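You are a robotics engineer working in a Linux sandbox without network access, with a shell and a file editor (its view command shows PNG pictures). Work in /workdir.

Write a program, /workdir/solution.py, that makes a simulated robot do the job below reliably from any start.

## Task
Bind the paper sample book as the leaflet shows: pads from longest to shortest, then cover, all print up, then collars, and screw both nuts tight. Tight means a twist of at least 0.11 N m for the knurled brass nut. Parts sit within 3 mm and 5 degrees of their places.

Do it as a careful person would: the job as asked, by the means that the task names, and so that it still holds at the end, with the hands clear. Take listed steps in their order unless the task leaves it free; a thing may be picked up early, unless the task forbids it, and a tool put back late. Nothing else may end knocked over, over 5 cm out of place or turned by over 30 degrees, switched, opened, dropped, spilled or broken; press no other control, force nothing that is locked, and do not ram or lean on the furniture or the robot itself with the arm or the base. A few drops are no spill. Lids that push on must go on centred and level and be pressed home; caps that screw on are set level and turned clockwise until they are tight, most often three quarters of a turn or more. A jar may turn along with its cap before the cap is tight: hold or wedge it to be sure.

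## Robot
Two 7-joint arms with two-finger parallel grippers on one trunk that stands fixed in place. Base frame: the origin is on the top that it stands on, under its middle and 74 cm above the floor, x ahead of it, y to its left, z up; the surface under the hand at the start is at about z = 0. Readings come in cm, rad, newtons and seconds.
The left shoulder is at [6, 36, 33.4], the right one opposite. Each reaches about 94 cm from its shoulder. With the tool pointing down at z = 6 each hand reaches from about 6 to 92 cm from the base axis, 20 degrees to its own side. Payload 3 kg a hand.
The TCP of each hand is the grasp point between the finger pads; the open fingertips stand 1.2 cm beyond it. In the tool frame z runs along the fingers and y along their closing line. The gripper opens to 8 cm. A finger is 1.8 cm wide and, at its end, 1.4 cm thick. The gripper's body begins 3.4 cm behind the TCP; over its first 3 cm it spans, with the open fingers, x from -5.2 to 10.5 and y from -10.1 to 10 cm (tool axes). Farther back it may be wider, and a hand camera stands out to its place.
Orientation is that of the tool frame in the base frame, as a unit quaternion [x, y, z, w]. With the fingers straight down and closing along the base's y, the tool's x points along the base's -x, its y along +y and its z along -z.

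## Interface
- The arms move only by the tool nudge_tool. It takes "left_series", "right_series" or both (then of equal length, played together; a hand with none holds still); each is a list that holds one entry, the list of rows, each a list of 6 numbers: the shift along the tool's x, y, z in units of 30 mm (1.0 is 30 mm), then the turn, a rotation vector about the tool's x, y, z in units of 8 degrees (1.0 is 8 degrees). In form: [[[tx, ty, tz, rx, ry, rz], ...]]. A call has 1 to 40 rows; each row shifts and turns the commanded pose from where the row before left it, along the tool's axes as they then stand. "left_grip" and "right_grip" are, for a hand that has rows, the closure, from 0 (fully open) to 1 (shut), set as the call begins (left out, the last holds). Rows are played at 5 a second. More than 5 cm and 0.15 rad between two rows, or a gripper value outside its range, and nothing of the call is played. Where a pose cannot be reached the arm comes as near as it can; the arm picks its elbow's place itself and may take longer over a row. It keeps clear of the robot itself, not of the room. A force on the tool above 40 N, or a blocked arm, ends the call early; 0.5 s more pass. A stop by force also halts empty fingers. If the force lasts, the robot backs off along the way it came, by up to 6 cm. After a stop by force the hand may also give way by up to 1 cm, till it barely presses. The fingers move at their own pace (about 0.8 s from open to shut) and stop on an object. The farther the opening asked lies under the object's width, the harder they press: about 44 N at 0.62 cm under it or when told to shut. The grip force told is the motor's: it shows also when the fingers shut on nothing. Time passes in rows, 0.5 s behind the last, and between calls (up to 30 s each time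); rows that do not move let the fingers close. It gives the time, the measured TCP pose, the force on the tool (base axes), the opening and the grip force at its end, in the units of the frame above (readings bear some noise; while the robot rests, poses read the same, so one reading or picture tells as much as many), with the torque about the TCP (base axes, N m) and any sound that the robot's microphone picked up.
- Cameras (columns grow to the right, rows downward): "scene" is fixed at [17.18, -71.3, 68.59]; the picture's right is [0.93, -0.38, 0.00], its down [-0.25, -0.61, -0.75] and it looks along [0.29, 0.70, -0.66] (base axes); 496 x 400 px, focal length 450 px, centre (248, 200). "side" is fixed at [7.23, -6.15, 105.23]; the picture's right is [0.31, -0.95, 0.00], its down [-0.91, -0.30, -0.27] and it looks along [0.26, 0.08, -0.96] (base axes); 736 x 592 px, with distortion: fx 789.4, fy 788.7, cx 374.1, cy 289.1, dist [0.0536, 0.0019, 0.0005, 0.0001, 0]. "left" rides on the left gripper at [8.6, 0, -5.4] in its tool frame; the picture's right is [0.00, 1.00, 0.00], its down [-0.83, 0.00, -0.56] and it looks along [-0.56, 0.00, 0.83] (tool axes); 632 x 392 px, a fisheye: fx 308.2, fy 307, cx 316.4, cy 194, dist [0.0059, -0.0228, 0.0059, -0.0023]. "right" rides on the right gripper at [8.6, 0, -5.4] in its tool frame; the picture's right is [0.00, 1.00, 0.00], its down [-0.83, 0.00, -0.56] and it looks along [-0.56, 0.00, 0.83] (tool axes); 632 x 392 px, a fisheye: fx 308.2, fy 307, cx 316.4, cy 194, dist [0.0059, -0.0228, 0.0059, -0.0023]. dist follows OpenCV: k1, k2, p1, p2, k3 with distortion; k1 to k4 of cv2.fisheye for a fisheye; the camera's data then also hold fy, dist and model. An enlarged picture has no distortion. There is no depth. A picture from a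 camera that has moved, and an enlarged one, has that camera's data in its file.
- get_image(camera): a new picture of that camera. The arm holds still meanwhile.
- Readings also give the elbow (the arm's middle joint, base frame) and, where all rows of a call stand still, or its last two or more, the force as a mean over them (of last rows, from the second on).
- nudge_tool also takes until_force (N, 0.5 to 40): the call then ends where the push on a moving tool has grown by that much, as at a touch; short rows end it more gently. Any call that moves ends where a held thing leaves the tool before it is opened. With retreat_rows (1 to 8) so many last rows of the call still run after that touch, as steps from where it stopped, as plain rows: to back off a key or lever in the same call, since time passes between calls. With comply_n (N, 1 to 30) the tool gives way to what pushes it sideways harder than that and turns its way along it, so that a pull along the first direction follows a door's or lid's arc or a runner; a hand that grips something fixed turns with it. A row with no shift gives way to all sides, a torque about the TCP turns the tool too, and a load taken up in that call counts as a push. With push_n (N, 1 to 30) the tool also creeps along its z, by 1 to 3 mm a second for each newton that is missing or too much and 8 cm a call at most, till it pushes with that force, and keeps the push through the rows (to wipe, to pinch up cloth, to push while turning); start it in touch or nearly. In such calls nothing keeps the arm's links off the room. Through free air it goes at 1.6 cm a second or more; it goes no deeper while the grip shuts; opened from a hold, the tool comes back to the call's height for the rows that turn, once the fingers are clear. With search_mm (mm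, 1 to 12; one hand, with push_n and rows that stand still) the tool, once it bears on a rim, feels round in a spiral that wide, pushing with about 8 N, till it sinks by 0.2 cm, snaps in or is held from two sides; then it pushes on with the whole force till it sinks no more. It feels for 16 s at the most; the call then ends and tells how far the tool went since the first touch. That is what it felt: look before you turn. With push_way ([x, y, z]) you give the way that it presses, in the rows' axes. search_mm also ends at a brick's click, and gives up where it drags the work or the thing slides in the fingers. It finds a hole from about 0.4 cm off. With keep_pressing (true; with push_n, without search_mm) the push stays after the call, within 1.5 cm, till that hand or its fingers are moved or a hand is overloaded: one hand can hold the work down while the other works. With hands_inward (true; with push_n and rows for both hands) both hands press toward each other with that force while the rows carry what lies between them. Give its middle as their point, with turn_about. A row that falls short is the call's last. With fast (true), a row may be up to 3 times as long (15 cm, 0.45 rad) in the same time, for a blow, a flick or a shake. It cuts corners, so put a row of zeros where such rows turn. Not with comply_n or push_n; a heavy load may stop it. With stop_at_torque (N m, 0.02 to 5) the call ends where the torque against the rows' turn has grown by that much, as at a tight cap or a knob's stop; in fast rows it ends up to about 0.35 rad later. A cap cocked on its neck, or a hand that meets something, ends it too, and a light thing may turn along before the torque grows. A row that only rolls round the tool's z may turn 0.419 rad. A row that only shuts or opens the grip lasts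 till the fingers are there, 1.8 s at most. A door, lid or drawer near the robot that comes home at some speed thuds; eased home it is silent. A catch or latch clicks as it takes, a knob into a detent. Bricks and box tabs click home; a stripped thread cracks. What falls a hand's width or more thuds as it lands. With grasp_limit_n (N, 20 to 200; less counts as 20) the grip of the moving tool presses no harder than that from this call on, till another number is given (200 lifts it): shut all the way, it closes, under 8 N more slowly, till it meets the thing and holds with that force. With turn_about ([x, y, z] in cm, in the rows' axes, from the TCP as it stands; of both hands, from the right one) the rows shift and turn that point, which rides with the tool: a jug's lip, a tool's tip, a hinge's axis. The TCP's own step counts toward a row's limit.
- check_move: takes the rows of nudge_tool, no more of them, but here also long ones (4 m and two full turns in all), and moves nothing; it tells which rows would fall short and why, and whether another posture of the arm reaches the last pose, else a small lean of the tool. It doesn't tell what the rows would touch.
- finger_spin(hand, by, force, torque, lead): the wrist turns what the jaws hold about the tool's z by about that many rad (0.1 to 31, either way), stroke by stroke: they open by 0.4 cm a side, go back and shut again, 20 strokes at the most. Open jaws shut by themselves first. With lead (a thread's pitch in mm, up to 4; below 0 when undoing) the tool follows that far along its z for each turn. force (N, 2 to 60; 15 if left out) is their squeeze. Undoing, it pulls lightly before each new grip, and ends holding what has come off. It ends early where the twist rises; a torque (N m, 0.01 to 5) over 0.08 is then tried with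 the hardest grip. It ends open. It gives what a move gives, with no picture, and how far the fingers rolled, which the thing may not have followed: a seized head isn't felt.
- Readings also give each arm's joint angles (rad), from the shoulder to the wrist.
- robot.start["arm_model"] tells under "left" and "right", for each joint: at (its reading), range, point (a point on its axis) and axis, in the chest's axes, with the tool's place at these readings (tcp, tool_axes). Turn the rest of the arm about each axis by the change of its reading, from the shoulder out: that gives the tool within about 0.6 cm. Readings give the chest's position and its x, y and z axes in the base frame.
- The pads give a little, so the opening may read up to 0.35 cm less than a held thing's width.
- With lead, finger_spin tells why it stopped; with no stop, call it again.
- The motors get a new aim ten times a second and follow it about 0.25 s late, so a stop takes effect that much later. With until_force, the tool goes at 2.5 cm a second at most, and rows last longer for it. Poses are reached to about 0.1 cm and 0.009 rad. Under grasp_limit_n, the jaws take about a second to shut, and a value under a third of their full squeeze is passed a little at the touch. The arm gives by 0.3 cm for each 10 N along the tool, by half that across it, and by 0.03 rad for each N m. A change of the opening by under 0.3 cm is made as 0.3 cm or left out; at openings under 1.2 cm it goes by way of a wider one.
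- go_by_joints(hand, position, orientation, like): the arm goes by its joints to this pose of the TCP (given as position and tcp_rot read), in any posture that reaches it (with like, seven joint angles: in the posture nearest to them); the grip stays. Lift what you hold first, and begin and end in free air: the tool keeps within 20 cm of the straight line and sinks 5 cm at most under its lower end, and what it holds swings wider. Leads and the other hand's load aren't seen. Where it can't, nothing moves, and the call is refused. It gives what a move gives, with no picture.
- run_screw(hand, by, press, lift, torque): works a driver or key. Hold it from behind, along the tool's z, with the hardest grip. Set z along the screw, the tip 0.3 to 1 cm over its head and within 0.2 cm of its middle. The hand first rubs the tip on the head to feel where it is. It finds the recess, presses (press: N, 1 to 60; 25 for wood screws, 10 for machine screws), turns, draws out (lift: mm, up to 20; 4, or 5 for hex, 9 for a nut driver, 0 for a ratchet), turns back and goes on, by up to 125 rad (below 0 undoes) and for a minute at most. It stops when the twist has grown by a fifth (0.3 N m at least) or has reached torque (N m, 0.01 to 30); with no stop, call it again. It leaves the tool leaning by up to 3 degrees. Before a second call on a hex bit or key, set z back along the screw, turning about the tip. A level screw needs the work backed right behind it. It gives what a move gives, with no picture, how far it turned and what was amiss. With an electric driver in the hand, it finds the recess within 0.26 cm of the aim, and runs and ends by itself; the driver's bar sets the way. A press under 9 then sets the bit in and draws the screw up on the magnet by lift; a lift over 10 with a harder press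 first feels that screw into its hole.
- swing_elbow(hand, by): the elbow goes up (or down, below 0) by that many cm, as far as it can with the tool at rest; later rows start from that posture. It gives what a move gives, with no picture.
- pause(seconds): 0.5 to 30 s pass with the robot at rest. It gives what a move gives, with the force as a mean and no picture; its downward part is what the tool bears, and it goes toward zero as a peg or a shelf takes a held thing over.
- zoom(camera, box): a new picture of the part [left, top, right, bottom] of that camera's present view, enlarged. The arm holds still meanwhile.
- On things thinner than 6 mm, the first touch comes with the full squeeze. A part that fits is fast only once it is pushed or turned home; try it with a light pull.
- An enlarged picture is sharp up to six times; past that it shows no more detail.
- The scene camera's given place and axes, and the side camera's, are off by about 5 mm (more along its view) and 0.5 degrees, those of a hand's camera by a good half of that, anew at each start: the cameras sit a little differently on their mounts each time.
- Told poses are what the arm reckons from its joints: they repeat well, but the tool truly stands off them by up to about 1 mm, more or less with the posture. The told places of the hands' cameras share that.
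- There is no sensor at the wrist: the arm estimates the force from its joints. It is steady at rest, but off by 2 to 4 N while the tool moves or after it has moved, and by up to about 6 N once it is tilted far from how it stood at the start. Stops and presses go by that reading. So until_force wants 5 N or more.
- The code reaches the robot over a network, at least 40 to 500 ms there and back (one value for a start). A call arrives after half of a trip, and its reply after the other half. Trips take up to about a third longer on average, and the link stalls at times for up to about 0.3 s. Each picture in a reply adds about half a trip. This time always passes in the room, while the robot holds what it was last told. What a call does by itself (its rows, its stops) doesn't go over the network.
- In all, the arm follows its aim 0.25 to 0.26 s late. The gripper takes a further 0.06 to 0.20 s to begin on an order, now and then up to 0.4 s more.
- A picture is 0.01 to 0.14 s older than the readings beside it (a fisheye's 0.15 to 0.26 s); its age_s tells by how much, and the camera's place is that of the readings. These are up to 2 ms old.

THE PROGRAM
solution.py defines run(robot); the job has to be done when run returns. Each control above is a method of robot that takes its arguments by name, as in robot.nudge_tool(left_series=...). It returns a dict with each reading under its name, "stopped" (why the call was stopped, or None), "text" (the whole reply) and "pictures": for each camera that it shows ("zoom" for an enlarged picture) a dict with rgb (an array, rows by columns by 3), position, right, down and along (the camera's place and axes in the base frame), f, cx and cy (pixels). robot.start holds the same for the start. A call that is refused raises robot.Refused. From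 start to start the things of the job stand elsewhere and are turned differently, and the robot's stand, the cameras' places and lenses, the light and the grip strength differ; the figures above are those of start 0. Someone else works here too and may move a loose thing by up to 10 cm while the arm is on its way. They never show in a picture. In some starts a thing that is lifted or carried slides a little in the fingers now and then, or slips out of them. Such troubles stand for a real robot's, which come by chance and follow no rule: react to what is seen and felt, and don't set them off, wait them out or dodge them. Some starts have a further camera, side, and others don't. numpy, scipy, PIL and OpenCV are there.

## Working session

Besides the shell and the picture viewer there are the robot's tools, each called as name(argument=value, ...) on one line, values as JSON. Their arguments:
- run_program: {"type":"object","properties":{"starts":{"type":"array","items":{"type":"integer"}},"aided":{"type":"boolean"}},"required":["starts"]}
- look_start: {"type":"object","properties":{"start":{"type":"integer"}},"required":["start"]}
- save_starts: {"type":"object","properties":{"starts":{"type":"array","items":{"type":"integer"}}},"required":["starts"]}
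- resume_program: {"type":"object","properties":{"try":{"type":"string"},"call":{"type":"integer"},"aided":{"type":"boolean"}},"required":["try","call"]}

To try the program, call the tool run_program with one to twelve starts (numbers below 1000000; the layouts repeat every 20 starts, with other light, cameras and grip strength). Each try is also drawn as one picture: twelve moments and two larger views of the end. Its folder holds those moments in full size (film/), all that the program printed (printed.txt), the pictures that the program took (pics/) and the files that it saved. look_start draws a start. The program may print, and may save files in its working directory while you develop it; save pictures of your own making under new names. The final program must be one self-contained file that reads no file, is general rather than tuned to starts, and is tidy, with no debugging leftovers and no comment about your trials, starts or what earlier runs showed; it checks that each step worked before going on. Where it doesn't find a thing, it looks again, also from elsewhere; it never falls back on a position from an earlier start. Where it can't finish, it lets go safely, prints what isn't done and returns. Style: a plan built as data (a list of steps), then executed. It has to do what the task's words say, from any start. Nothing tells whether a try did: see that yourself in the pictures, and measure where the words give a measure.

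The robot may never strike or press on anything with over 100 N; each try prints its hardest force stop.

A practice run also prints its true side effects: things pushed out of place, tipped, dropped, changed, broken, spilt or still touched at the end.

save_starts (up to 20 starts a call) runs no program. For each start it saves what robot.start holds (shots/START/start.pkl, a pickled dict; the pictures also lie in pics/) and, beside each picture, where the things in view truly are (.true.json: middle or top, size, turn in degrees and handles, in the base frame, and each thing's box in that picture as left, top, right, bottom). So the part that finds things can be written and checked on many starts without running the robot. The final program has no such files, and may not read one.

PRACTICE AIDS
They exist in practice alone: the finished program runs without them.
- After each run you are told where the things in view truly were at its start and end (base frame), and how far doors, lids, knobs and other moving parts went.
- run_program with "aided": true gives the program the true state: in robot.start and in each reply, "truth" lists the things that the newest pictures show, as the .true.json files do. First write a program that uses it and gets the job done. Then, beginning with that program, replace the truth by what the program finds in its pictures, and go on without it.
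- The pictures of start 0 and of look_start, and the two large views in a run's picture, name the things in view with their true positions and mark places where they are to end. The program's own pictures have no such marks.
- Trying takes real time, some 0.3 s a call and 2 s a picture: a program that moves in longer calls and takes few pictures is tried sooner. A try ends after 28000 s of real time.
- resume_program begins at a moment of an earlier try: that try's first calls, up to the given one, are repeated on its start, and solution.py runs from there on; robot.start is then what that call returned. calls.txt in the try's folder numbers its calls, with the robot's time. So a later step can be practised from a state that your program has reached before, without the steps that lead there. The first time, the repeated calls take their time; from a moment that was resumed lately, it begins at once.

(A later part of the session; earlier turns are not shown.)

```bash
cd /workdir; cat src/f_bench.py
```

```text
# ------------------------------------------------------------------------------------- bench

SURVEY_POSE = Pose((24, 0, 30), pointing_down(0))
PARKING = {"left": Pose((45, 48, 45), pointing_down(0)), "right": Pose((45, -48, 45), pointing_down(0))}
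TABLE_MIDDLE, TABLE_SIZE = np.array([36, 0, 1.5]), (54, 104)
AISLE_X = 36
APPROACH = 3.5


class Bench:
    """What is where on the table, how to get about among it, and how to find it."""

    def __init__(self, robot):
        link = Link(robot)
        self.left = Hand(link, "left", shoulder=(6, 36), middle_yaw=-80)
        self.right = Hand(link, "right", shoulder=(6, -36), middle_yaw=95)
        self.back_board = Thing("back board", Slab(20, SHEET_WIDTH, 0.4), BLACK, MAT_TOP + 0.2)
        self.sheets = [sheet(name, length, 0.6, colour) for name, length, colour in PADS]
        self.sheets.append(sheet("cover", 8.4, 0.3, BLACK))
        self.collars = [Thing("collar", COLLAR, STEEL, COLLAR.half[2]) for _ in POST_OFFSETS]
        self.nuts = [Thing("nut", NUT, BRASS, NUT.half[2]) for _ in POST_OFFSETS]
        self.mat = Thing("mat", Slab(27, 15, MAT_TOP), GREEN, MAT_TOP / 2)
        self.pad_boards = [Thing("pad board", PAD_BOARD, WOOD, BOARD_TOP / 2) for _ in range(2)]
        self.cover_board = Thing("cover board", COVER_BOARD, WOOD, BOARD_TOP / 2)
        self.leaflet = Thing("leaflet", Slab(42, 29.7, 0.05), WHITE, 0)
        self.supports = [self.mat, *self.pad_boards, self.cover_board]
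        self.things = [*self.supports, self.leaflet, self.back_board, *self.sheets, *self.collars, *self.nuts]
        self.book = self.overview = None
        self.back_board.bound = True
        top = -POST_LENGTH - 2 * self.back_board.half[2]
        for layer in (self.back_board, *self.sheets):
            layer.seat = Pose(top * Z - layer.mouth)
            top += 2 * layer.half[2]
        for y, collar, nut in zip(POST_OFFSETS, self.collars, self.nuts):
            collar.seat, nut.seat = Pose((0, y, top) - collar.mouth), Pose((0, y, -NUT_SLIP_ON) - nut.mouth)

    def set_book(self, pose):
        self.book = pose
        for thing in self.things:
            if thing.bound:
                thing.pose = pose @ thing.seat

    # Getting about

    def blocks(self, *ignored):
        ignored += (self.left.load, self.right.load)
        blocks = [block for thing in self.things if thing.pose and thing not in ignored for block in thing.blocks()]
        posts = POST_OFFSETS if self.book else ()
        return blocks + [Block(self.book @ Pose(y * Y), np.array([0.25, 0.25, 0]), 0.25) for y in posts]

    def has_room(self, tool, opening, thing=None, padding=0.3):
        """Whether the hand fits in at this pose, its fingers on either side of the thing."""
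        blocks = self.blocks(thing)
        return (distances(blocks, tool @ np.vstack(finger_parts(opening)), padding).min() > 0.07
                and distances(blocks, tool @ HAND_BODY, 0.3).min() > 0.05)

    @staticmethod
    def in_aisle(pose, height):
        return Pose((AISLE_X, pose.p[1], height), pose.R)

    def can_reach(self, hand, tool):
        return hand.reaches(self.in_aisle(tool, max(tool.p[2], 10)), tool.shifted(APPROACH * Z), tool)

    def routes(self, start, goal):
        """Ways from one pose to another, short and low ones first."""
        routes = [[goal]]
        for height in (6, 8, 10, 12, 15, 20, 32):
            if height >= min(start.p[2], goal.p[2]):
                up, down = (pose.at_height(max(height, pose.p[2])) for pose in (start, goal))
                out, back = self.in_aisle(start, height), self.in_aisle(goal, height)
                routes += [[*via, goal] for via in ([up, down], [out, down], [up, back], [out, back],
                                                    [up, out, back, down])]
        return sorted(routes, key=lambda route: max(pose.p[2] for pose in route) + sum(
            np.linalg.norm(b.p - a.p) for a, b in zip([start, *route], route)))

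    def travel(self, hand, goal, opening=None):
        """Take the hand, with its load, to the goal by a way that is clear."""
        points = [HAND_BODY, *finger_parts(hand.opening), *finger_parts(opening or hand.opening)]
        points = np.vstack(points + ([hand.hold @ hand.load.grid] if hand.load else []))
        blocks = self.blocks()

        def clearance(poses):
            return distances(blocks, np.array([pose @ points for pose in poses]), 0.3).min()

        needed = min(1.0, clearance([hand.aim, goal]) - 0.1)
        clear = (route for route in self.routes(hand.aim, goal) if clearance(hand.path(route, 1.5)) >= needed)
        for route in itertools.islice(clear, 10):
            if hand.reaches(*route):
                with_pauses = [pose for corner in route for pose in (corner, corner)]
                hand.move(*with_pauses, step=2.5 if hand.load else 4.0, opening=opening)
                return
        raise Setback(f"the {hand.side} hand has no clear way")

    def return_to(self, hand, station):
        """Go to a pose high over the table; by the joints, if the wrist is too wound up for a straight way."""
        try:
            self.travel(hand, station)
        except Setback:
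            hand.rise(32, 27, 22, 17)
            if hand.aim.p[2] < 16:
                raise
        hand.keep_posture(station)

    def park(self, hand):
        if np.linalg.norm(hand.aim.p - PARKING[hand.side].p) > 2:
            self.return_to(hand, PARKING[hand.side])

    def stand_over(self, hand, point, spot, yaw):
        """Bring the hand to where the point lies at this spot of the tool's frame, or as nearly as it can."""
        for pitch, rise, swing in itertools.product((0, 25, -15), (0, 4), (0, -20, 20, -60, -100)):
            R = pointing_down(yaw + swing, pitch)
            tool = Pose(point - R @ spot + rise * Z, R)
            if self.has_room(tool.shifted(-Z), FULL_OPENING, padding=1) and hand.reaches(self.in_aisle(tool, 15), tool):
                self.travel(hand, tool)
                return
        raise Setback(f"the {hand.side} hand cannot get a view")

    # Finding the large things

    def survey(self):
        """Look over the whole table from above, and bring the places of the large things up to date."""
        self.park(self.right)
        self.return_to(self.left, SURVEY_POSE)
        self.left.open(1.5)
        self.overview = self.left.look()
        self.find_leaflet()
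        for thing in self.sheets:
            if not thing.bound:
                thing.pose = self.spot(thing)
        if self.cover_board.pose is None:
            cover = self.sheets[-1].pose.at_height(self.cover_board.height)
            self.cover_board.pose = max((pose @ Pose(-COVER_SLOT * X) for pose in (cover, end_for_end(cover))),
                                        key=lambda pose: self.overview.colour_contrast(self.cover_board, pose))
        for support in self.supports:
            support.pose = self.spot(support, hidden_by=self.sheets + self.supports, good=0.65)
        self.find_book()

    def spot(self, thing, hidden_by=(), good=0.8):
        """The pose of a flat thing in the overview: where it last was or, failing that, anywhere."""
        def merit(match):
            return match.score + 0.6 * view.colour_contrast(thing, match.pose) - thing.doubt(match.pose)

        def fits_around(pose):
            nudges = (0 * X, X, -X, Y, -Y) if thing in self.supports else (0 * X, X, -X)
            return [fit([view], thing.shape, pose @ Pose(nudge), LYING_FLAT, 0.6) for nudge in nudges]

        view = self.overview.without(other.pose @ other.corners for other in (self.leaflet, *hidden_by)
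                                     if other.pose and other is not thing)
        matches = fits_around(thing.pose) if thing.pose else []
        if max(map(merit, matches), default=0) < good:
            chart = view.from_above(TABLE_MIDDLE, TABLE_SIZE, 4.5)
            turns = [level((*view.camera.p[:2], thing.height), yaw) for yaw in range(0, 180, 3)]
            for start in search(chart, Slab(*2 * thing.half), turns, thing.colour, count=4, apart=2.5):
                matches += fits_around(start.pose)
        best = max(matches, key=merit)
        if merit(best) < 0.3 and thing.pose:
            return thing.pose
        if merit(best) < 0.3:
            raise Setback(f"the {thing.name} is not to be seen")
        if thing.pose and abs(wrap(best.pose.yaw - thing.pose.yaw)) > 90:
            return end_for_end(best.pose)
        return best.pose

    def find_leaflet(self):
        """The leaflet leans back from the far side of the table; its foot gives it away."""
        if self.leaflet.pose is None:
            foot, slope = Slab(42, 3, 0.05), turn(X, LEAFLET_SLOPE)
            far_side = TABLE_MIDDLE + TABLE_SIZE[0] / 3 * X
            turns = [Pose(far_side, turn(Z, yaw) @ slope).at_height(1.5 * slope[2, 1]) for yaw in range(-110, -69, 2)]
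            feet = search(self.overview.from_above(TABLE_MIDDLE, TABLE_SIZE, 4.5), foot, turns, WHITE, count=6, apart=1.5)
            starts = [match.pose @ Pose((self.leaflet.half[1] - 1.5) * Y) for match in feet]
        else:
            starts = [self.leaflet.pose]
        self.leaflet.pose = best_of(fit([self.overview], self.leaflet.shape, start, LYING_FLAT, 1.0)
                                    for start in starts).pose

    def find_book(self):
        """A book that shows nowhere else is taken to be covered; the posts are measured anew before each use."""
        if self.book and self.match_posts(self.left, self.book, play=0.8).score > 0.55:
            return
        top = [layer for layer in (self.back_board, *self.sheets) if layer.bound][-1]
        outline = self.spot(top)
        guesses = [(pose @ top.seat.inverse).at_height(TIP_HEIGHT) for pose in (outline, end_for_end(outline))]
        match = best_of(self.match_posts(self.left, guess, play=2.0) for guess in guesses)
        if match.score > (0.55 if self.book else 0.4):
            self.set_book(match.pose)
        elif self.book is None:
            raise Setback("the posts are not to be seen")

    def posts_in_sight(self):
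        """What shows of the posts' upper ends just now."""
        return Group(*[(NUT, nut.seat.p) if nut.bound else (post_tip(0.9 if collar.bound else THREAD_LENGTH), y * Y)
                       for y, collar, nut in zip(POST_OFFSETS, self.collars, self.nuts)])

    def match_posts(self, hand, guess, play, depth=0.0):
        """Find the posts within `play` cm of the guess and within `depth` cm along the line of sight."""
        shape = self.posts_in_sight()
        view = hand.look(guess @ box_corners(shape.half + play / 2))
        if hand.load:
            view.cover(hand.pose @ hand.hold @ hand.load.corners)
        ray = unit(guess.p - view.camera.p)
        poses = [guess] + [level(guess.p + d * ray, guess.yaw + swing)
                           for d in np.arange(-depth, depth + 0.1, 0.25) for swing in (0, -3, 3, -7, 7)]
        return identify([view], shape, poses, (0.5, 0.5, depth + FIXED, FIXED, FIXED, 3), play, good=0.75)

    def locate_posts(self, hand):
        match = self.match_posts(hand, self.book, play=1.5, depth=0 if self.nuts[0].bound else 0.25)
        if match.score < 0.5 or abs(match.pose.p[2] - TIP_HEIGHT) > 0.4:
            raise Setback("the posts are not where they were")
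        self.set_book(match.pose)

    def calibrate(self, hand):
        """Seen from all round, the posts show how the hand's camera is shifted on its mount."""
        facing = self.book.yaw - (180 if hand is self.left else 0)
        rows, offsets, yaws = [], [], []
        for swing in (100, 35, -35, -100):
            self.stand_over(hand, self.book.p, (2, 0, 4), facing + swing)
            match = self.match_posts(hand, self.book, play=2.0, depth=1.0)
            if match.score < 0.55:
                raise Setback("the posts are not where they were")
            rows.append(np.hstack([(hand.pose @ hand.mount).R, -np.eye(3)[:, :2]]))
            offsets.append(TIP_HEIGHT * Z - match.pose.p)
            yaws.append(match.pose.yaw)
        rows, offsets = np.vstack(rows), np.concatenate(offsets)
        solution = np.linalg.lstsq(rows, offsets, rcond=None)[0]
        if np.abs(rows @ solution - offsets).max() > 0.15:
            raise Setback("the views of the posts disagree")
        hand.mount, hand.calibrated = hand.mount @ Pose(solution[:3]), True
        self.set_book(level((*solution[3:], TIP_HEIGHT), yaws[1]))

    # Finding the loose parts

    def refine(self, thing, views, poses, play):
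        """Fit a loose part in any attitude; if it may as well be lying flat on what is under it, take it so."""
        free = identify(views, thing.shape, poses, LOOSE, play, good=0.75)
        flat = fit(views, thing.shape, level(free.pose.p, free.pose.yaw), LEVEL, 0.25)
        if flat.score < free.score - 0.06:
            return free
        under = surface_heights(self.blocks(thing), flat.pose @ (thing.grid * (0.3 if thing.is_round else 0.8)))
        rise, sight = under.max() + thing.half[2] - flat.pose.p[2], flat.pose.p - views[0].camera.p
        if abs(rise) > max(0.4, 0.02 * np.linalg.norm(sight)):
            return flat
        return Match(flat.pose.shifted(rise * (Z if abs(rise) < 0.25 else sight / sight[2])), flat.score)

    def find_sheet(self, thing):
        """Spot the sheet in the overview and enlarge it; add a closer view unless it plainly lies flat."""
        guess, views = self.spot(thing), []
        for margin, least, most_tilt in ((1.2, 0.65, 3), (2.5, 0.45, 60)):
            if views:
                self.stand_over(self.left, guess.p, (4, 0, 15), (guess.yaw + 45) % 180 - 135)
            views.insert(0, self.left.look(guess @ box_corners(thing.half + margin * (X + Y))))
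            pose, score = match_sheet(views, thing, leanings(guess, self.overview.camera.p))
            rivals = [fit(views, other.shape, pose @ Pose((thing.half[0] - other.half[0]) * X), LOOSE, 0.25).score - 0.03
                      for other in self.sheets if other is not thing and not other.bound]
            if (score > max([least] + rivals) and pose.tilt < most_tilt
                    and holes_shown(views[0], thing, pose) > 0.42 and shows_print(views[0], thing, pose)):
                thing.pose = self.refine(thing, views, [pose], play=0.5).pose
                return
            if score > 0.5:
                guess = pose
        thing.mirages.append(guess.p)
        raise Setback(f"the {thing.name} is not to be seen lying print up")

    def refit_boards(self, views, near):
        """Take the exact places of the boards near a point from close views."""
        for board in (*self.pad_boards, self.cover_board):
            if (np.abs(board.pose.inverse @ near)[:2] < board.half[:2] + 4).all():
                board.pose = fit(views, board.shape, board.pose, (0.2, 0.2, FIXED, FIXED, FIXED, 0.5), 0.5).pose

    def lying_at(self, part, views, view, pose):
        """Fits of a collar or nut that one of the views shows at this pose, at each height where it might rest."""
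        blocks = self.blocks(self.leaflet, *self.collars, *self.nuts)
        ray = (pose.p - view.camera.p) / (pose.p - view.camera.p)[2]
        for ground in {0.0, *(round(block.pose.p[2] + block.half[2], 1) for block in blocks)}:
            there = pose.shifted(ray * (ground + part.depth(pose.R) - pose.p[2]))
            if np.abs(surface_heights(blocks, there.p + 1.5 * part.grid) - ground).min() < 0.1:
                yield fit(views, part.shape, there, ROUGHLY, 0.25)

    def sightings(self, kinds, middle):
        """Look at a stretch of the table from above and aslant; lists what might be a collar or nut there."""
        printed = [thing.pose @ thing.corners for thing in (self.leaflet, *self.sheets) if not thing.bound]
        tiles, pictures = (middle - 4.5 * Y, middle + 4.5 * Y), []
        for spot in ((1, 0, 16), (-5, 0, 9)):
            self.stand_over(self.left, middle, spot, 0)
            pictures.append([self.left.look(tile + box_corners((8.5, 5.5, 0))).without(printed) for tile in tiles])
        for tile, views in zip(tiles, zip(*pictures)):
            for view, kind in itertools.product(views, kinds):
                patch = view.from_above(tile, (20, 12), 18)
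                for start in search(patch, kind.shape, attitudes(kind.shape, tile), kind.colour, count=4, apart=1.3):
                    for match in self.lying_at(kind, views, view, start.pose):
                        yield kind.shape, Match(match.pose, match.score + 0.25 * start.score - kind.doubt(match.pose))

    def places_taken(self, parts):
        return [other.pose.p for other in self.collars + self.nuts if other.pose and other not in parts]

    def sweep_for(self, parts, near, stretches):
        """Search for collars and nuts, stretch by stretch and nearest first, until each has a convincing place."""
        kinds = {part.shape: part for part in parts}.values()
        middle = self.cover_board.pose.at_height(0.7).p
        middles = [middle + (x, y, 0) for x in (0, -17) for y in (-9, 9, -27, 27)]
        middles.append(self.book @ (-5, 0, -2))
        sightings, found = [], {}
        for middle in sorted(middles, key=lambda middle: np.linalg.norm(middle - near))[:stretches]:
            sightings += self.sightings(kinds, middle)
            found = share_out(parts, sightings, self.places_taken(parts))
            if len(found) == len(parts) and min(match.score for match in found.values()) > 0.66:
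                break
        for part in parts:
            part.pose = found[part].pose if part in found else None

    def examine(self, part):
        """Take two close views of the place where a collar or nut is thought to be."""
        near, views, surroundings = part.pose.p, [], []
        for spot in ((-2, -2, 7), (1, 4, 6)):
            self.stand_over(self.left, near, spot, 0)
            views.append(self.left.look(near + box_corners((1.5, 1.5, 1))))
            surroundings.append(self.left.look())
        self.refit_boards(surroundings, near)
        matches = [identify(views, part.shape, [part.pose], LOOSE, play=0.8, good=0.75)]
        for view in views if matches[0].score < 0.75 else ():
            patch = view.from_above(near, (5, 5), 24)
            for start in likeliest(patch, part.shape, attitudes(part.shape, near, thorough=True), part.colour)[:6]:
                matches += self.lying_at(part, views, view, start.pose)
        found = share_out([part], [(part.shape, match) for match in matches], self.places_taken([part]))
        return self.refine(part, views, [found[part].pose], play=0.3) if found else Match(part.pose, 0.0)

    def find_small_part(self, part):
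        """Make sure of a collar's or nut's place; where it is not there, search for it and try again."""
        if part.pose:
            ground = surface_heights(self.blocks(part), part.pose @ (0.3 * part.grid)).max()
            part.pose = part.pose.at_height(min(part.pose.p[2], ground + part.depth(part.pose.R) + 0.3))
        near = (part.pose or self.cover_board.pose).p
        for _ in range(5):
            if part.pose is None:
                self.sweep_for([part], near, stretches=9)
            if part.pose:
                expected, match = part.pose, self.examine(part)
                part.pose = match.pose if match.score > 0.58 else None
                if part.pose is None:
                    part.mirages.append(expected.p)
                elif np.linalg.norm(match.pose.p - expected.p) < 0.8:
                    return
        raise Setback(f"a {part.name} is not to be found")


def end_for_end(pose):
    return pose @ Pose(R=turn(Z, 180))


def leanings(pose, eye):
    """The pose of a sheet, and ways in which it might lie higher or propped up and look much the same to the eye."""
    ray = (pose.p - eye) / (pose.p - eye)[2]
    along = unit(pose.R[:, 0] - pose.R[2, 0] * ray)
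    slants = [(slope, 0) for slope in (0, -7, 7, -15, 15, -24, 24)] + list(itertools.product((0, -15, 15), (-22, 22)))
    return [pose] + [Pose(pose.p + (z - pose.p[2]) * ray, turn(Z, heading(along + np.tan(np.radians(slope)) * ray))
                          @ turn(Y, -slope) @ turn(X, roll)) for z in np.arange(0.8, 7, 1.2) for slope, roll in slants]


def match_sheet(views, thing, guesses):
    """See how a sheet lies, and at which of its ends the holes are."""
    matches = [identify(views, thing.shape, guesses, LOOSE, play=2.5, good=0.75)]
    for _ in range(2):
        matches.append(fit(views, thing.shape, end_for_end(matches[-1].pose), LOOSE, 0.25))
    return max(matches, key=lambda match: match.score + 0.5 * holes_shown(views[0], thing, match.pose))


def attitudes(shape, point, thorough=False):
    """Ways in which a collar or nut may lie at this point."""
    tilts = (25, 47, 68, 90) if thorough else (47, 90) if shape is COLLAR else (90,)
    turns = [np.eye(3)] + ([turn(Y, 180)] if shape is NUT else [])
    turns += [turn(Z, yaw) @ turn(Y, tilt) for tilt in tilts
              for yaw in range(0, 180 if shape is COLLAR and tilt == 90 else 360, 20)]
    return [Pose(point, R) for R in turns]


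def share_out(parts, sightings, taken):
    """Give each part the best sighting of its shape that is not at a place already taken."""
    found, taken = {}, list(taken)
    for shape, match in sorted(sightings, key=lambda sighting: -sighting[1].score):
        wanting = [part for part in parts if part.shape is shape and part not in found]
        if wanting and match.score > 0.45 and all(np.linalg.norm(match.pose.p - p) > 1.4 for p in taken):
            found[wanting[0]] = match
            taken.append(match.pose.p)
    return found
```

```bash
cd /workdir; sed -n 1,300p src/g_job.py
```

```text
# ---------------------------------------------------------------------------------- handling

Grasp = namedtuple("Grasp", "cost hold width opening")
Grasp.__doc__ = "A way to take a thing: its pose in the tool, its width there, and the fingers' opening on the way in."

GRIP_FORCE = 32
PITCHES = (0, 10, 20, 30, 40, 50, -10, -25)
FINGER_ROOM = ((0.45, 0.0), (0.2, 0.5), (0.05, 1.5))  # room to spare, and what it adds to a grasp's cost


def sheet_grasps(thing, offsets, facings):
    """Across the sheet at these offsets from its middle, the camera toward its holes (180) or away (0)."""
    depths = ((1.8 * thing.half[2], 0), (thing.half[2], 0.3), (0.1, 0.7), (-0.12, 1.3))
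    best_view = np.clip(4 * (thing.mouth[0] - 4), 0, 18)
    for offset, facing, pitch, (depth, shallowness), opening in itertools.product(
            offsets, facings, PITCHES, depths, (7.0, 6.3)):
        R = pointing_down(facing, pitch)
        ahead = turn(Z, facing) @ -X
        p = offset * X - 0.9 * np.sin(np.radians(pitch)) * ahead + (finger_drop(pitch) - depth - thing.half[2]) * Z
        cost = abs(offset - 0.4) / 3 + abs(pitch - best_view) / 40 + shallowness * (1 + abs(pitch) / 80) + (7 - opening) / 2
        yield Grasp(cost, Pose(p, R).inverse, SHEET_WIDTH, opening)


def upright_grasps(part):
    """From straight above, so that the grooves in the fingers centre the collar or nut."""
    heights = (0.18, 0.35) if part.shape is COLLAR else (0.4, 0.65, 0.95)
    for yaw, height, play in itertools.product(range(-190, 41, 10), heights, (1.0, 0.55)):
        tool = Pose(part.pose.p + (FINGER_REACH + height - part.half[2]) * Z, pointing_down(yaw))
        cost = abs(yaw) / 200 + 2 * (height - heights[0]) + (1 - play)
        yield Grasp(cost, tool.inverse @ level(part.pose.p, 0), 2 * part.half[0], 2 * part.half[0] + play)


def shifting_grasps(part):
    """All ways to pinch a collar or nut. Best are those from which the hand, by pitching, can stand it up."""
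    for yaw, pitch in itertools.product(heading(part.pose.R[:, 2]) + np.arange(0, 360, 15), PITCHES):
        R = pointing_down(yaw, pitch).T @ part.pose.R
        sides = [part.shape.contacts(side * R[1]) @ R.T for side in (1, -1)]
        width, askew = np.ptp(np.vstack(sides)[:, 1]), 45 - abs(angle_between(R[:, 2], Y) % 90 - 45)
        cost = part.unrest(pointing_down(0, righting_pitch(part, R)) @ R) / 12 + askew / 15 + abs(pitch) / 100
        for x, z in itertools.product(np.linspace(-0.75, 0.75, 7), np.linspace(0.45, 1.45, 5)):
            inside = min(np.minimum(FINGER_HALF_WIDTH - np.abs(points[:, 0] + x), FINGER_REACH - points[:, 2] - z).max()
                         for points in sides)
            for play in (1.0, 0.55) if inside > 0.28 else ():
                yield Grasp(cost + 2 * x ** 2 + 2 * (z - 0.4) ** 2 + (1 - play), Pose((x, 0, z), R), width, width + play)


def righting_pitch(part, R):
    """The pitch at which to set down a collar or nut that has these axes in the tool."""
    return min(range(-25, 51, 5), key=lambda pitch: part.unrest(pointing_down(0, pitch) @ R) + abs(pitch) / 10)


class Handler(Bench):
    """Picking things up and putting them down."""

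    def fits(self, thing, grasp, tool, padding):
        """Whether the hand has room for a grasp, and closes on nothing but the thing."""
        return self.has_room(tool, grasp.opening, thing, padding) and self.has_room(tool, grasp.width - 0.3, thing, 0)

    def choose_grasp(self, hand, thing, grasps, destinations):
        """The best grasp with room for the hand, from which it can also get to one of the destinations."""
        def reachable(tool):
            key = tuple(np.round(np.r_[tool.p[:2] / 1.5, rotvec(tool.R) * 8]))
            if key not in known:
                known[key] = self.can_reach(hand, tool)
            return known[key]

        known, options = {}, []
        for grasp in grasps:
            tool = thing.pose @ grasp.hold.inverse
            cost = grasp.cost + hand.strain(tool) + sum(sameness(tool, tried) for tried in thing.tried_grasps)
            options += [(cost + tightness, grasp, tool, padding) for padding, tightness in FINGER_ROOM]
        for _, grasp, tool, padding in sorted(options, key=lambda option: option[0]):
            if self.fits(thing, grasp, tool, padding) and reachable(tool):
                if any(reachable(goal) for goal in itertools.islice(destinations(thing, grasp.hold), 4)):
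                    return grasp
        return None

    def pick_up(self, hand, thing, grasps, destinations):
        """Take the thing by the best of the grasps; False if none of them will do."""
        for _ in range(4):
            grasp = self.choose_grasp(hand, thing, grasps, destinations)
            if grasp is None:
                break
            if not hand.calibrated:
                self.calibrate(hand)
            self.travel(hand, (thing.pose @ grasp.hold.inverse).shifted(APPROACH * Z), opening=grasp.opening)
            self.last_look(hand, thing)
            tool = thing.pose @ grasp.hold.inverse
            thing.tried_grasps.append(tool)
            if self.fits(thing, grasp, tool.shifted(0.04 * Z), padding=0):
                self.take(hand, thing, grasp, tool)
                self.lift(hand)
                return True
        return False

    def take(self, hand, thing, grasp, tool):
        """Go down and close. For a sheet that lies flat on something, the fingers first feel for that surface."""
        flat_on = not thing.is_round and not self.has_room(tool.shifted(-0.12 * Z), grasp.opening, thing, padding=0)
        further = 0.4 if flat_on else 0.0
        hand.settle(tool.shifted(1.6 * Z), tolerance=0.1)
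        short = hand.feel(hand.aim.shifted(-(1.6 + further) * Z))
        if short > 0.35 + further:
            raise Setback(f"the fingers landed on something beside the {thing.name}")
        if short:
            hand.move(hand.aim.shifted((0.04 if flat_on else 0.12) * Z))
        hand.close(GRIP_FORCE)
        if not -0.45 < hand.opening - grasp.width < 0.2:
            hand.open(grasp.opening)
            raise Setback(f"the fingers did not close on the {thing.name}")
        hand.load, hand.hold, hand.taken_at = thing, grasp.hold, hand.aim

    def lift(self, hand):
        """Raise the load. One that may hang on the posts is levelled first, or it would jam, and goes clear of them."""
        thing, rise = hand.load, APPROACH
        mouth = thing.pose @ thing.mouth
        if np.linalg.norm((mouth - self.book.p)[:2]) < 4:
            rise = max(TIP_HEIGHT + 1 - mouth[2], 1.5)
            if mouth[2] > thing.pose.p[2]:
                hand.move(hand.aim.turned(aligning(thing.pose.R[:, 2], Z), mouth), step=0.3)
        hand.move(hand.aim.shifted(rise * Z), step=0.8)

    def last_look(self, hand, thing):
        """Just above the thing, make sure that it is still there and take its exact place."""
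        if thing.is_round:
            view = hand.look(thing.pose.p + box_corners((1.5, 1.5, 1)))
            match = identify([view], thing.shape, [thing.pose], (0.5, 0.5) + (FIXED,) * 4, play=0.8, good=0.65)
        else:
            view = hand.look()
            match = self.refine(thing, [view], [thing.pose], play=1.2)
            self.refit_boards([view], thing.pose.p)
        if match.score < 0.45:
            raise Setback(f"the {thing.name} is no longer where it was")
        thing.pose = match.pose

    def check_load(self, hand):
        """Measure how the load sits in the fingers; it may have slid or pivoted. Gives the picture."""
        thing, tool = hand.load, hand.pose
        held = tool @ hand.hold
        if thing.is_round:
            view = hand.look(held.p + box_corners((1, 1, 1)))
        else:
            front = thing.grid[(hand.hold @ thing.grid)[:, 0] > -1.5]
            view = hand.look(held @ front)
        pivot = tool @ (0, 0, 0.8)
        poses = [held.turned(turn(tool.R[:, 1], angle), pivot).shifted(-sag * Z)
                 for sag in (0, 0.4, 0.8) for angle in (0, -4, 4, -9, 9, -15, 15, -24, 24)]
        freedom = (0.4, 0.1, 0.4, FIXED, 6, FIXED) if thing.is_round else (0.5, 0.1, 0.4, 1, 6, 1)
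        match = identify([view], thing.shape, poses, freedom, play=1.2, good=0.65, axes=tool.R)
        if match.score < 0.4:
            raise Setback(f"the {thing.name} sits askew in the fingers")
        hand.hold = tool.inverse @ match.pose
        return view

    def resting_places(self, thing, hold):
        """Tool poses at which a thing, held like this, can be left lying tidily; the nearest first."""
        return self.open_spots(thing, hold) if thing.is_round else self.vacant_slots(thing, hold)

    def open_spots(self, part, hold):
        """On the emptied pad boards, a tipped part lying lengthwise so that the hand can pitch freely over it."""
        pitch = righting_pitch(part, hold.R)
        turns = [pointing_down(yaw, pitch) for yaw in sorted(range(-180, 180, 15), key=abs)]
        turns = [R for R in turns if part.unrest(R @ hold.R) < TOPPLING_LEAN or abs((R @ hold.R)[1, 2]) < 0.14]
        solid = np.vstack([HAND_BODY, *finger_parts(3.2), hold @ part.shape.rings[:, :3]])
        spots = [board.pose @ (x, y, BOARD_TOP / 2) for board in self.pad_boards for x in (-3, 3) for y in (-7.3, 7.3)]
        for spot in sorted(spots, key=lambda spot: np.linalg.norm(spot - part.pose.p)):
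            if all(self.has_room(Pose(spot + 2 * Z, pointing_down(0, extreme)), 3.0, part) for extreme in (-25, 50)):
                for R in turns[:2]:
                    tool = Pose(spot - R @ hold.p, R).at_height(spot[2] + 0.12 - (solid @ R[2]).min())
                    if self.has_room(tool, 3.2, part):
                        yield tool

    def vacant_slots(self, thing, hold):
        blocks = self.blocks(thing)
        slots = [level(board.pose @ (x, 0, 0), board.pose.yaw + swing) for board in self.pad_boards
                 for x in MIDDLE_SLOTS for swing in (90, -90) if abs(wrap(board.pose.yaw + swing - self.book.yaw)) < 90]
        for slot in sorted(slots, key=lambda slot: np.linalg.norm(slot.p - thing.pose.p)):
            tool = slot.at_height(thing.height) @ hold.inverse
            vacant = surface_heights(blocks, slot @ (1.1 * thing.grid)).max() < RAIL_TOP + 0.1
            if vacant and self.has_room(tool.shifted(0.2 * Z), 7.0, thing, padding=0.1):
                yield tool

    def put_down(self, hand):
        """Leave the load at a tidy place or, failing that, where it was taken from."""
        thing = hand.load
        places = itertools.islice(self.resting_places(thing, hand.hold), 12)
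        tool = next((tool for tool in places if self.can_reach(hand, tool)), hand.taken_at)
        self.travel(hand, tool.shifted(APPROACH * Z))
        hand.move(tool.shifted(1.2 * Z), step=0.8)
        hand.feel(tool.shifted(0.05 * Z))
        hand.open(hand.opening + 1.4)
        left_at = tool @ hand.hold
        thing.pose = Pose(left_at.p) if thing.is_round else left_at
        hand.move(hand.aim.shifted(APPROACH * Z), step=0.8)

    def carry_aside(self, hand, thing, grasps):
        if not self.pick_up(hand, thing, grasps, self.resting_places):
            return False
        self.check_load(hand)
        self.put_down(hand)
        return True

    def way_out(self, thing, grasps):
        """The shift of a thing that is hemmed in after which most of these grasps have room."""
        def merit(shift):
            way = thing.pose @ thing.grid + 0.12 * Z + np.linspace(0, 1, 9)[:, None, None] * shift
            clearance = np.minimum(distances(blocks, way).min(axis=1), 0)
            there = thing.pose.shifted(shift)
            room = sum(self.fits(thing, grasp, there @ grasp.hold.inverse, 0.3) for grasp in sample)
            return np.sqrt(room) + 20 * (clearance.min() - clearance[0]) - 0.15 * np.linalg.norm(shift)

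        blocks, sample = self.blocks(thing), grasps[::len(grasps) // 60 | 1]
        return max((turn(Z, thing.pose.yaw + angle) @ (distance * X)
                    for distance in (2, 3.5, 5, 7) for angle in range(0, 360, 30)), key=merit)

    def drag_clear(self, hand, thing, grasps):
        """Press on the thing with the shut fingers and slide it; False if this hand cannot get there."""
        shift = self.way_out(thing, grasps)
        top = thing.pose.p + (thing.depth(thing.pose.R) if thing.is_round else thing.half[2]) * Z
        for pitch, yaw in itertools.product((0, 25, -15, 45), (0, -90, 90)):
            start = Pose(top + finger_drop(pitch) * Z, pointing_down(yaw, pitch))
            if all(self.has_room(tool, 0, thing) and self.can_reach(hand, tool) for tool in (start, start.shifted(shift))):
                self.travel(hand, start.shifted(APPROACH * Z), opening=0.3)
                hand.feel(start.shifted(-Z))
                hand.move(hand.aim.shifted(-0.2 * Z))
                hand.move(hand.aim.shifted(shift), step=0.4, until_force=16)
                thing.pose = thing.pose.shifted((hand.aim.p - start.p) * (X + Y))
                hand.move(hand.aim.shifted(APPROACH * Z), step=0.8)
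                return True
        return False

    def rearrange(self, thing, grasps):
        """Move a thing that lies awkwardly to where the left hand can take it as it needs to."""
        hands = ((self.left, self.right), (self.right, self.left))
        for means, (hand, other) in itertools.product((self.carry_aside, self.drag_clear), hands):
            self.park(other)
            if means(hand, thing, grasps):
                return
        raise Setback(f"neither hand can get at the {thing.name}")

    def clear_hands(self):
        """Put down whatever is held, and raise both hands out of the way."""
        for hand in (self.left, self.right):
            if not hand.load and hand.read("gripper_force") > 5:
                hand.open(min(1.3 * hand.opening, FULL_OPENING))
            hand.rise(14, 11, 8)
            if hand.load:
                self.put_down(hand)


# ----------------------------------------------------------------------------------- binding

SIGHTING_OFFSETS = ((2.4, 0), (3.4, 0), (4.5, 0), (5.5, 0), (0, 6.8), (0, -6.8), (-2.5, 6.8), (-2.5, -6.8))
ENTRY_DEPTH = 0.9
STROKE = 50
NUT_CLEAR, NUT_LIGHT_GRIP, NUT_HARD_GRIP = 2.3, 1.5, 0.0
TIGHT = 0.11
TWIST_MARGIN = 0.03
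TWISTS_TO_STAND = 4
TRIAL_TURN = 6
STACK_GIVE = 0.08


class Binder(Handler):
    """The steps of the job. Each begins with a fresh look, so that it can be repeated after a setback."""

    def get_bearings(self):
        for hand in (self.right, self.left):
            if self.book is None and hand.aim.p[2] < 32:
                hand.move(hand.aim.at_height(33))
        self.survey()
        self.calibrate(self.left)
        self.survey()
        self.sweep_for(self.collars + self.nuts, self.cover_board.pose.p, stretches=3)

    def over_seat(self, thing, hold, height):
        """The tool pose that holds the thing level over its seat, with its mouth at this height over the tips."""
        target = self.book @ thing.seat.at_height(height + thing.half[2])
        if not thing.is_round:
            return target @ hold.inverse
        R = pointing_down(self.book.yaw - 90 + (STROKE if thing.shape is NUT else -STROKE) * 0.8)
        R = aligning(R @ hold.R[:, 2], Z) @ R
        return Pose(target.p - R @ hold.p, R)

    def release_pose(self, thing, hold):
        """As low over the seat as the fingers can go."""
        tool = self.over_seat(thing, hold, (thing.seat @ thing.mouth)[2])
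        overhang = (self.book @ thing.seat @ thing.mouth)[2] - (tool @ finger_parts(0)[0])[:, 2].min()
        return tool.shifted(max(overhang + 0.2, 0) * Z)

    def sighting_poses(self, thing, hold):
        """Tool poses that hold the thing beside the posts, so that the camera sees them past it."""
        above = self.over_seat(thing, hold, 0.9 + 0.9 * self.nuts[0].bound)
        ahead = unit(above.R[:, 0] * (1, 1, 0))
        tips = self.book @ box_corners((0.4, 2.2, 0.45)) - 0.45 * Z
        for back, aside in SIGHTING_OFFSETS:
            tool = above.shifted(aside * above.R[:, 1] - back * ahead)
            view = self.left.lens_at(tool, 2 * thing.half[1])
            view.cover(tool @ hold @ thing.corners)
            if view.sees(tips).all():
                yield tool
```

```bash
cd /workdir; sed -n 300,570p src/g_job.py
```

```text
                yield tool

    def seat_places(self, thing, hold):
        """The release pose, if the thing can be threaded when it is held like this."""
        tool = self.release_pose(thing, hold)
        room = thing.is_round or self.has_room(tool, 7.2, thing)
        return [tool] if room and any(self.sighting_poses(thing, hold)) else []

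    def load_height(self):
        """How far the mouth of the left hand's load is over the tips."""
        return (self.book.inverse @ self.left.pose @ self.left.hold @ self.left.load.mouth)[2]

    def sight_posts(self):
        """Hold the load beside the posts and measure both."""
        hand, thing = self.left, self.left.load
        poses = self.sighting_poses(thing, hand.hold)
        tool = next((tool for tool in poses if hand.reaches(self.in_aisle(tool, tool.p[2]), tool)), None)
        if tool is None:
            raise Setback(f"the {thing.name} hides the posts")
        self.travel(hand, tool)
        view = self.check_load(hand)
        if not thing.is_round and holes_shown(view, thing, hand.pose @ hand.hold) < 0.45:
            raise Setback(f"the holes of the {thing.name} are not at this end")
        self.locate_posts(hand)

    def enter(self, depth):
        """Bring the load down over the posts' tips by this much."""
        hand, thing = self.left, self.left.load
        for miss in ((0, 0), (0, 0), (0.12, 0), (-0.12, 0), (0, 0.12), (0, -0.12)):
            self.sight_posts()
            above = self.over_seat(thing, hand.hold, 0.4).shifted(self.book.R[:, :2] @ miss)
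            hand.move(above.at_height(hand.aim.p[2]), step=1.5)
            hand.settle(above, hand.hold @ thing.mouth)
            hand.feel(hand.aim.shifted(-(0.4 + depth) * Z), step=0.08)
            self.check_load(hand)
            if self.load_height() < -0.6 * depth:
                return
            hand.move(hand.aim.shifted((1 + depth) * Z), step=0.4)
        raise Setback(f"the {thing.name} will not go onto the posts")

    def pass_shoulder(self):
        """A hole's rim catches where the thread meets the shank, so ease the load past it with a slight sway."""
        hand, thing = self.left, self.left.load
        for _ in range(4):
            drop = self.load_height() + THREAD_LENGTH + 0.3
            rows = np.arange(1, 33)
            hand.play([hand.aim.shifted(0.13 * np.sin(row * np.pi / 4) * self.book.R[:, 0] - drop * row / 32 * Z)
                       for row in rows])
            self.check_load(hand)
            if self.load_height() < -THREAD_LENGTH - 0.15:
                return
            hand.settle(self.over_seat(thing, hand.hold, -ENTRY_DEPTH), hand.hold @ thing.mouth)
        raise Setback(f"the {thing.name} sticks on the posts")

    def slide_on(self):
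        """Thread the sheet or collar that the left hand holds, let go of it at its seat and see that it lies there."""
        hand, thing = self.left, self.left.load
        self.enter(ENTRY_DEPTH)
        self.pass_shoulder()
        release = hand.aim.at_height(self.release_pose(thing, hand.hold).p[2])
        if hand.feel(release, step=0.25, force=8) > 0.6:
            raise Setback(f"the {thing.name} does not slide down the posts")
        self.let_go_and_check()

    def let_go_and_check(self):
        hand, thing = self.left, self.left.load
        hand.open(2 * thing.half[1] + (0.8 if thing.is_round else 1.6))
        thing.pose = self.book @ thing.seat
        raised = hand.aim.shifted(APPROACH * Z)
        hand.move(raised, raised, step=0.8)
        if thing.is_round:
            view = hand.look(thing.pose.p + box_corners((1.5, 1.5, 1)))
            match = identify([view], thing.shape, [thing.pose], (0.1, 0.1, 0.5, 1, 1, FIXED), play=0.8, good=0.6)
        else:
            match = self.refine(thing, [hand.look()], [thing.pose], play=0.8)
        thing.pose = match.pose
        if match.score < 0.4 or not self.confirm_seated(thing):
            raise Setback(f"the {thing.name} did not settle in its place")

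    def confirm_seated(self, thing):
        off = self.book.inverse @ thing.pose @ thing.mouth - thing.seat @ thing.mouth
        level_enough = (thing.lean(thing.pose.R) < 12 if thing.is_round else
                        thing.pose.tilt < 4.5 and abs(wrap(thing.pose.yaw - self.book.yaw)) < 5)
        thing.bound = bool(np.hypot(*off[:2]) < 0.5 and abs(off[2]) < 0.25 and level_enough)
        self.set_book(self.book)
        return thing.bound

    def add_sheet(self, index):
        thing = self.sheets[index]
        for _ in range(4):
            self.survey()
            self.find_sheet(thing)
            if self.confirm_seated(thing):
                return
            grasps = list(sheet_grasps(thing, (0, 0.7, -0.7, 1.4, -1.4), [180]))
            if self.pick_up(self.left, thing, grasps, self.seat_places):
                self.slide_on()
                return
            reach = thing.half[0] - 1
            self.rearrange(thing, list(sheet_grasps(thing, np.linspace(-reach, reach, int(reach) * 2 + 1), [180, 0])))
        raise Setback(f"the {thing.name} cannot be taken the right way round")

    def fetch(self, part):
        """Get a collar or nut upright into the left hand. False if it turns out to be in its place already."""
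        for _ in range(4):
            self.survey()
            self.find_small_part(part)
            if self.confirm_seated(part):
                return False
            if part.lean(part.pose.R) < 8:
                part.pose = Pose(part.pose.p)
                if self.pick_up(self.left, part, list(upright_grasps(part)), self.seat_places):
                    return True
            self.rearrange(part, list(shifting_grasps(part)))
        raise Setback(f"the {part.name} cannot be stood upright")

    def add_collar(self, index):
        if self.fetch(self.collars[index]):
            self.slide_on()

    def add_nut(self, index):
        if self.fetch(self.nuts[index]):
            self.enter(NUT_SLIP_ON + 0.05)
            self.let_go_and_check()

    def astride_book(self):
        """The right hand's pose with a finger on either side of the book's far end, well away from the nuts."""
        height = self.book.p[2] - TIP_HEIGHT + MAT_TOP + 0.25 + finger_drop(-25)
        return Pose(self.book @ (-17.6 * X), pointing_down(self.book.yaw, -25)).at_height(height)

    def steady_book(self):
        """Set the right hand astride the book, so that it cannot turn along with a nut."""
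        hand = self.right
        if np.linalg.norm(hand.aim.p - self.astride_book().p) < 1.5:
            return
        self.survey()
        self.stand_over(self.left, self.book.p, (2, 0, 4), self.book.yaw - 90)
        self.travel(hand, self.astride_book().shifted(5 * Z), opening=FULL_OPENING)
        self.locate_posts(self.left)
        hand.settle(self.astride_book().shifted(2.5 * Z), tolerance=0.15)
        if hand.feel(hand.aim.shifted(-2.5 * Z)) > 0.3:
            raise Setback("the right hand landed on the book")

    def around_nut(self, index, yaw):
        """The left hand's pose for turning a nut; within the stroke its fingers miss the other one."""
        middle = self.book @ self.collars[index].seat.p + (COLLAR.half[2] + NUT.half[2]) * Z
        return Pose(middle + 0.85 * Z, pointing_down(self.book.yaw - 90 + yaw))

    def hover_over_nut(self, index, yaw):
        self.travel(self.left, self.around_nut(index, yaw).shifted(APPROACH * Z), opening=NUT_CLEAR)

    def gap_under_nut(self, index):
        """Look at a nut from two sides; gives how far it is off its collar, below 0 once it squeezes the pads."""
        hand, nut, views = self.left, self.nuts[index], []
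        for yaw in (-STROKE, STROKE):
            self.hover_over_nut(index, yaw)
            self.locate_posts(hand)
            views.append(hand.look(nut.pose.p + box_corners((1.5, 1.5, 1))))
        match = identify(views, NUT, [nut.pose], (0.3, 0.3, 0.4, 2, 2, FIXED), play=0.8, good=0.7)
        if match.score < 0.5:
            raise Setback("the nut is not to be seen on its post")
        nut.seat = nut.seat.at_height(match.pose.p[2] - self.book.p[2])
        return (nut.seat @ nut.mouth - self.collars[index].seat.p)[2] - COLLAR.half[2]

    def reach_for_nut(self, index):
        hand = self.left
        self.hover_over_nut(index, STROKE)
        self.locate_posts(hand)
        tool = self.around_nut(index, STROKE)
        hand.settle(tool.shifted(2.2 * Z))
        if hand.feel(hand.aim.shifted(-2.2 * Z), step=0.25) > 0.3:
            raise Setback("the fingers landed on a nut")

    def leave_nut(self):
        self.left.move(self.left.aim.shifted(APPROACH * Z), step=1.2)

    def run_nut_down(self, index):
        """Spin a nut down onto its collar, with a grip so light that it slips once the nut is snug."""
        hand, nut = self.left, self.nuts[index]
        advance = THREAD_PITCH * 2 * STROKE / 360
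        self.steady_book()
        for _ in range(4):
            gap = self.gap_under_nut(index)
            if gap < 0.06:
                return
            self.reach_for_nut(index)
            for _ in range(round((gap + STACK_GIVE) / advance)):
                hand.roll(2 * STROKE, NUT_LIGHT_GRIP)
                hand.roll(-2 * STROKE, NUT_CLEAR)
                nut.seat = nut.seat.shifted(-advance * Z)
            self.leave_nut()
        raise Setback("the nut does not go down")

    def try_twist(self):
        """Give the nut a short, hard twist. The torque that goes as the fingers open is what it stood."""
        hand = self.left
        hand.roll(TRIAL_TURN, NUT_HARD_GRIP)
        twisting = hand.read("moment")[2]
        hand.open(NUT_CLEAR)
        return twisting - hand.read("moment")[2]

    def tighten_nut(self, index):
        """Turn the nut with the hardest grip until it has stood the twist asked for again and again."""
        hand, twists = self.left, []
        self.steady_book()
        self.hover_over_nut(index, STROKE)
        self.right.close(20)
        if abs(self.right.opening - SHEET_WIDTH) > 0.4:
            raise Setback("the right hand has no hold of the book")
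        self.reach_for_nut(index)
        for _ in range(12):
            hand.roll(2 * STROKE - 3 * TRIAL_TURN, NUT_HARD_GRIP)
            hand.open(NUT_CLEAR)
            if sum(twist >= TIGHT + TWIST_MARGIN for twist in twists) >= TWISTS_TO_STAND:
                self.right.open(FULL_OPENING)
                self.leave_nut()
                print(f"The {POST_NAMES[index]} nut stood a twist of {max(twists):.2f} N m.")
                self.nuts[index].seat = self.nuts[index].seat.shifted(-STACK_GIVE * Z)
                return
            twists += [self.try_twist() for _ in range(3)]
            hand.roll(-2 * STROKE, NUT_CLEAR)
        raise Setback("the nut does not come tight")

    def withdraw(self):
        self.clear_hands()
        self.park(self.right)
        self.park(self.left)

    def carry_out(self, step):
        for attempt in range(ATTEMPTS):
            try:
                if attempt:
                    self.clear_hands()
                step.action(self, *step.arguments)
                return True
            except (Setback, ValueError, cv2.error) as setback:
                print(f"{step.title}: {setback}")
        return False


# -------------------------------------------------------------------------------------- plan

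Step = namedtuple("Step", "title action arguments")

ATTEMPTS = 8
SHEET_NAMES = [name for name, _, _ in PADS] + ["cover"]
POST_NAMES = ["first", "second"]
PLAN = [
    Step("find the parts", Binder.get_bearings, ()),
    *[Step(f"put on the {name}", Binder.add_sheet, (i,)) for i, name in enumerate(SHEET_NAMES)],
    *[Step(f"put on the {name} collar", Binder.add_collar, (i,)) for i, name in enumerate(POST_NAMES)],
    *[Step(f"put on the {name} nut", Binder.add_nut, (i,)) for i, name in enumerate(POST_NAMES)],
    *[Step(f"run the {name} nut down", Binder.run_nut_down, (i,)) for i, name in enumerate(POST_NAMES)],
    *[Step(f"tighten the {name} nut", Binder.tighten_nut, (i,)) for i, name in enumerate(POST_NAMES)],
    Step("take the hands away", Binder.withdraw, ()),
]


def run(robot):
    binder = Binder(robot)
    for index, step in enumerate(PLAN):
        if not binder.carry_out(step):
            binder.carry_out(PLAN[-1])
            print("Not done:", "; ".join(step.title for step in PLAN[index:]))
            return
    print("The book is bound and both nuts are tight.")
```

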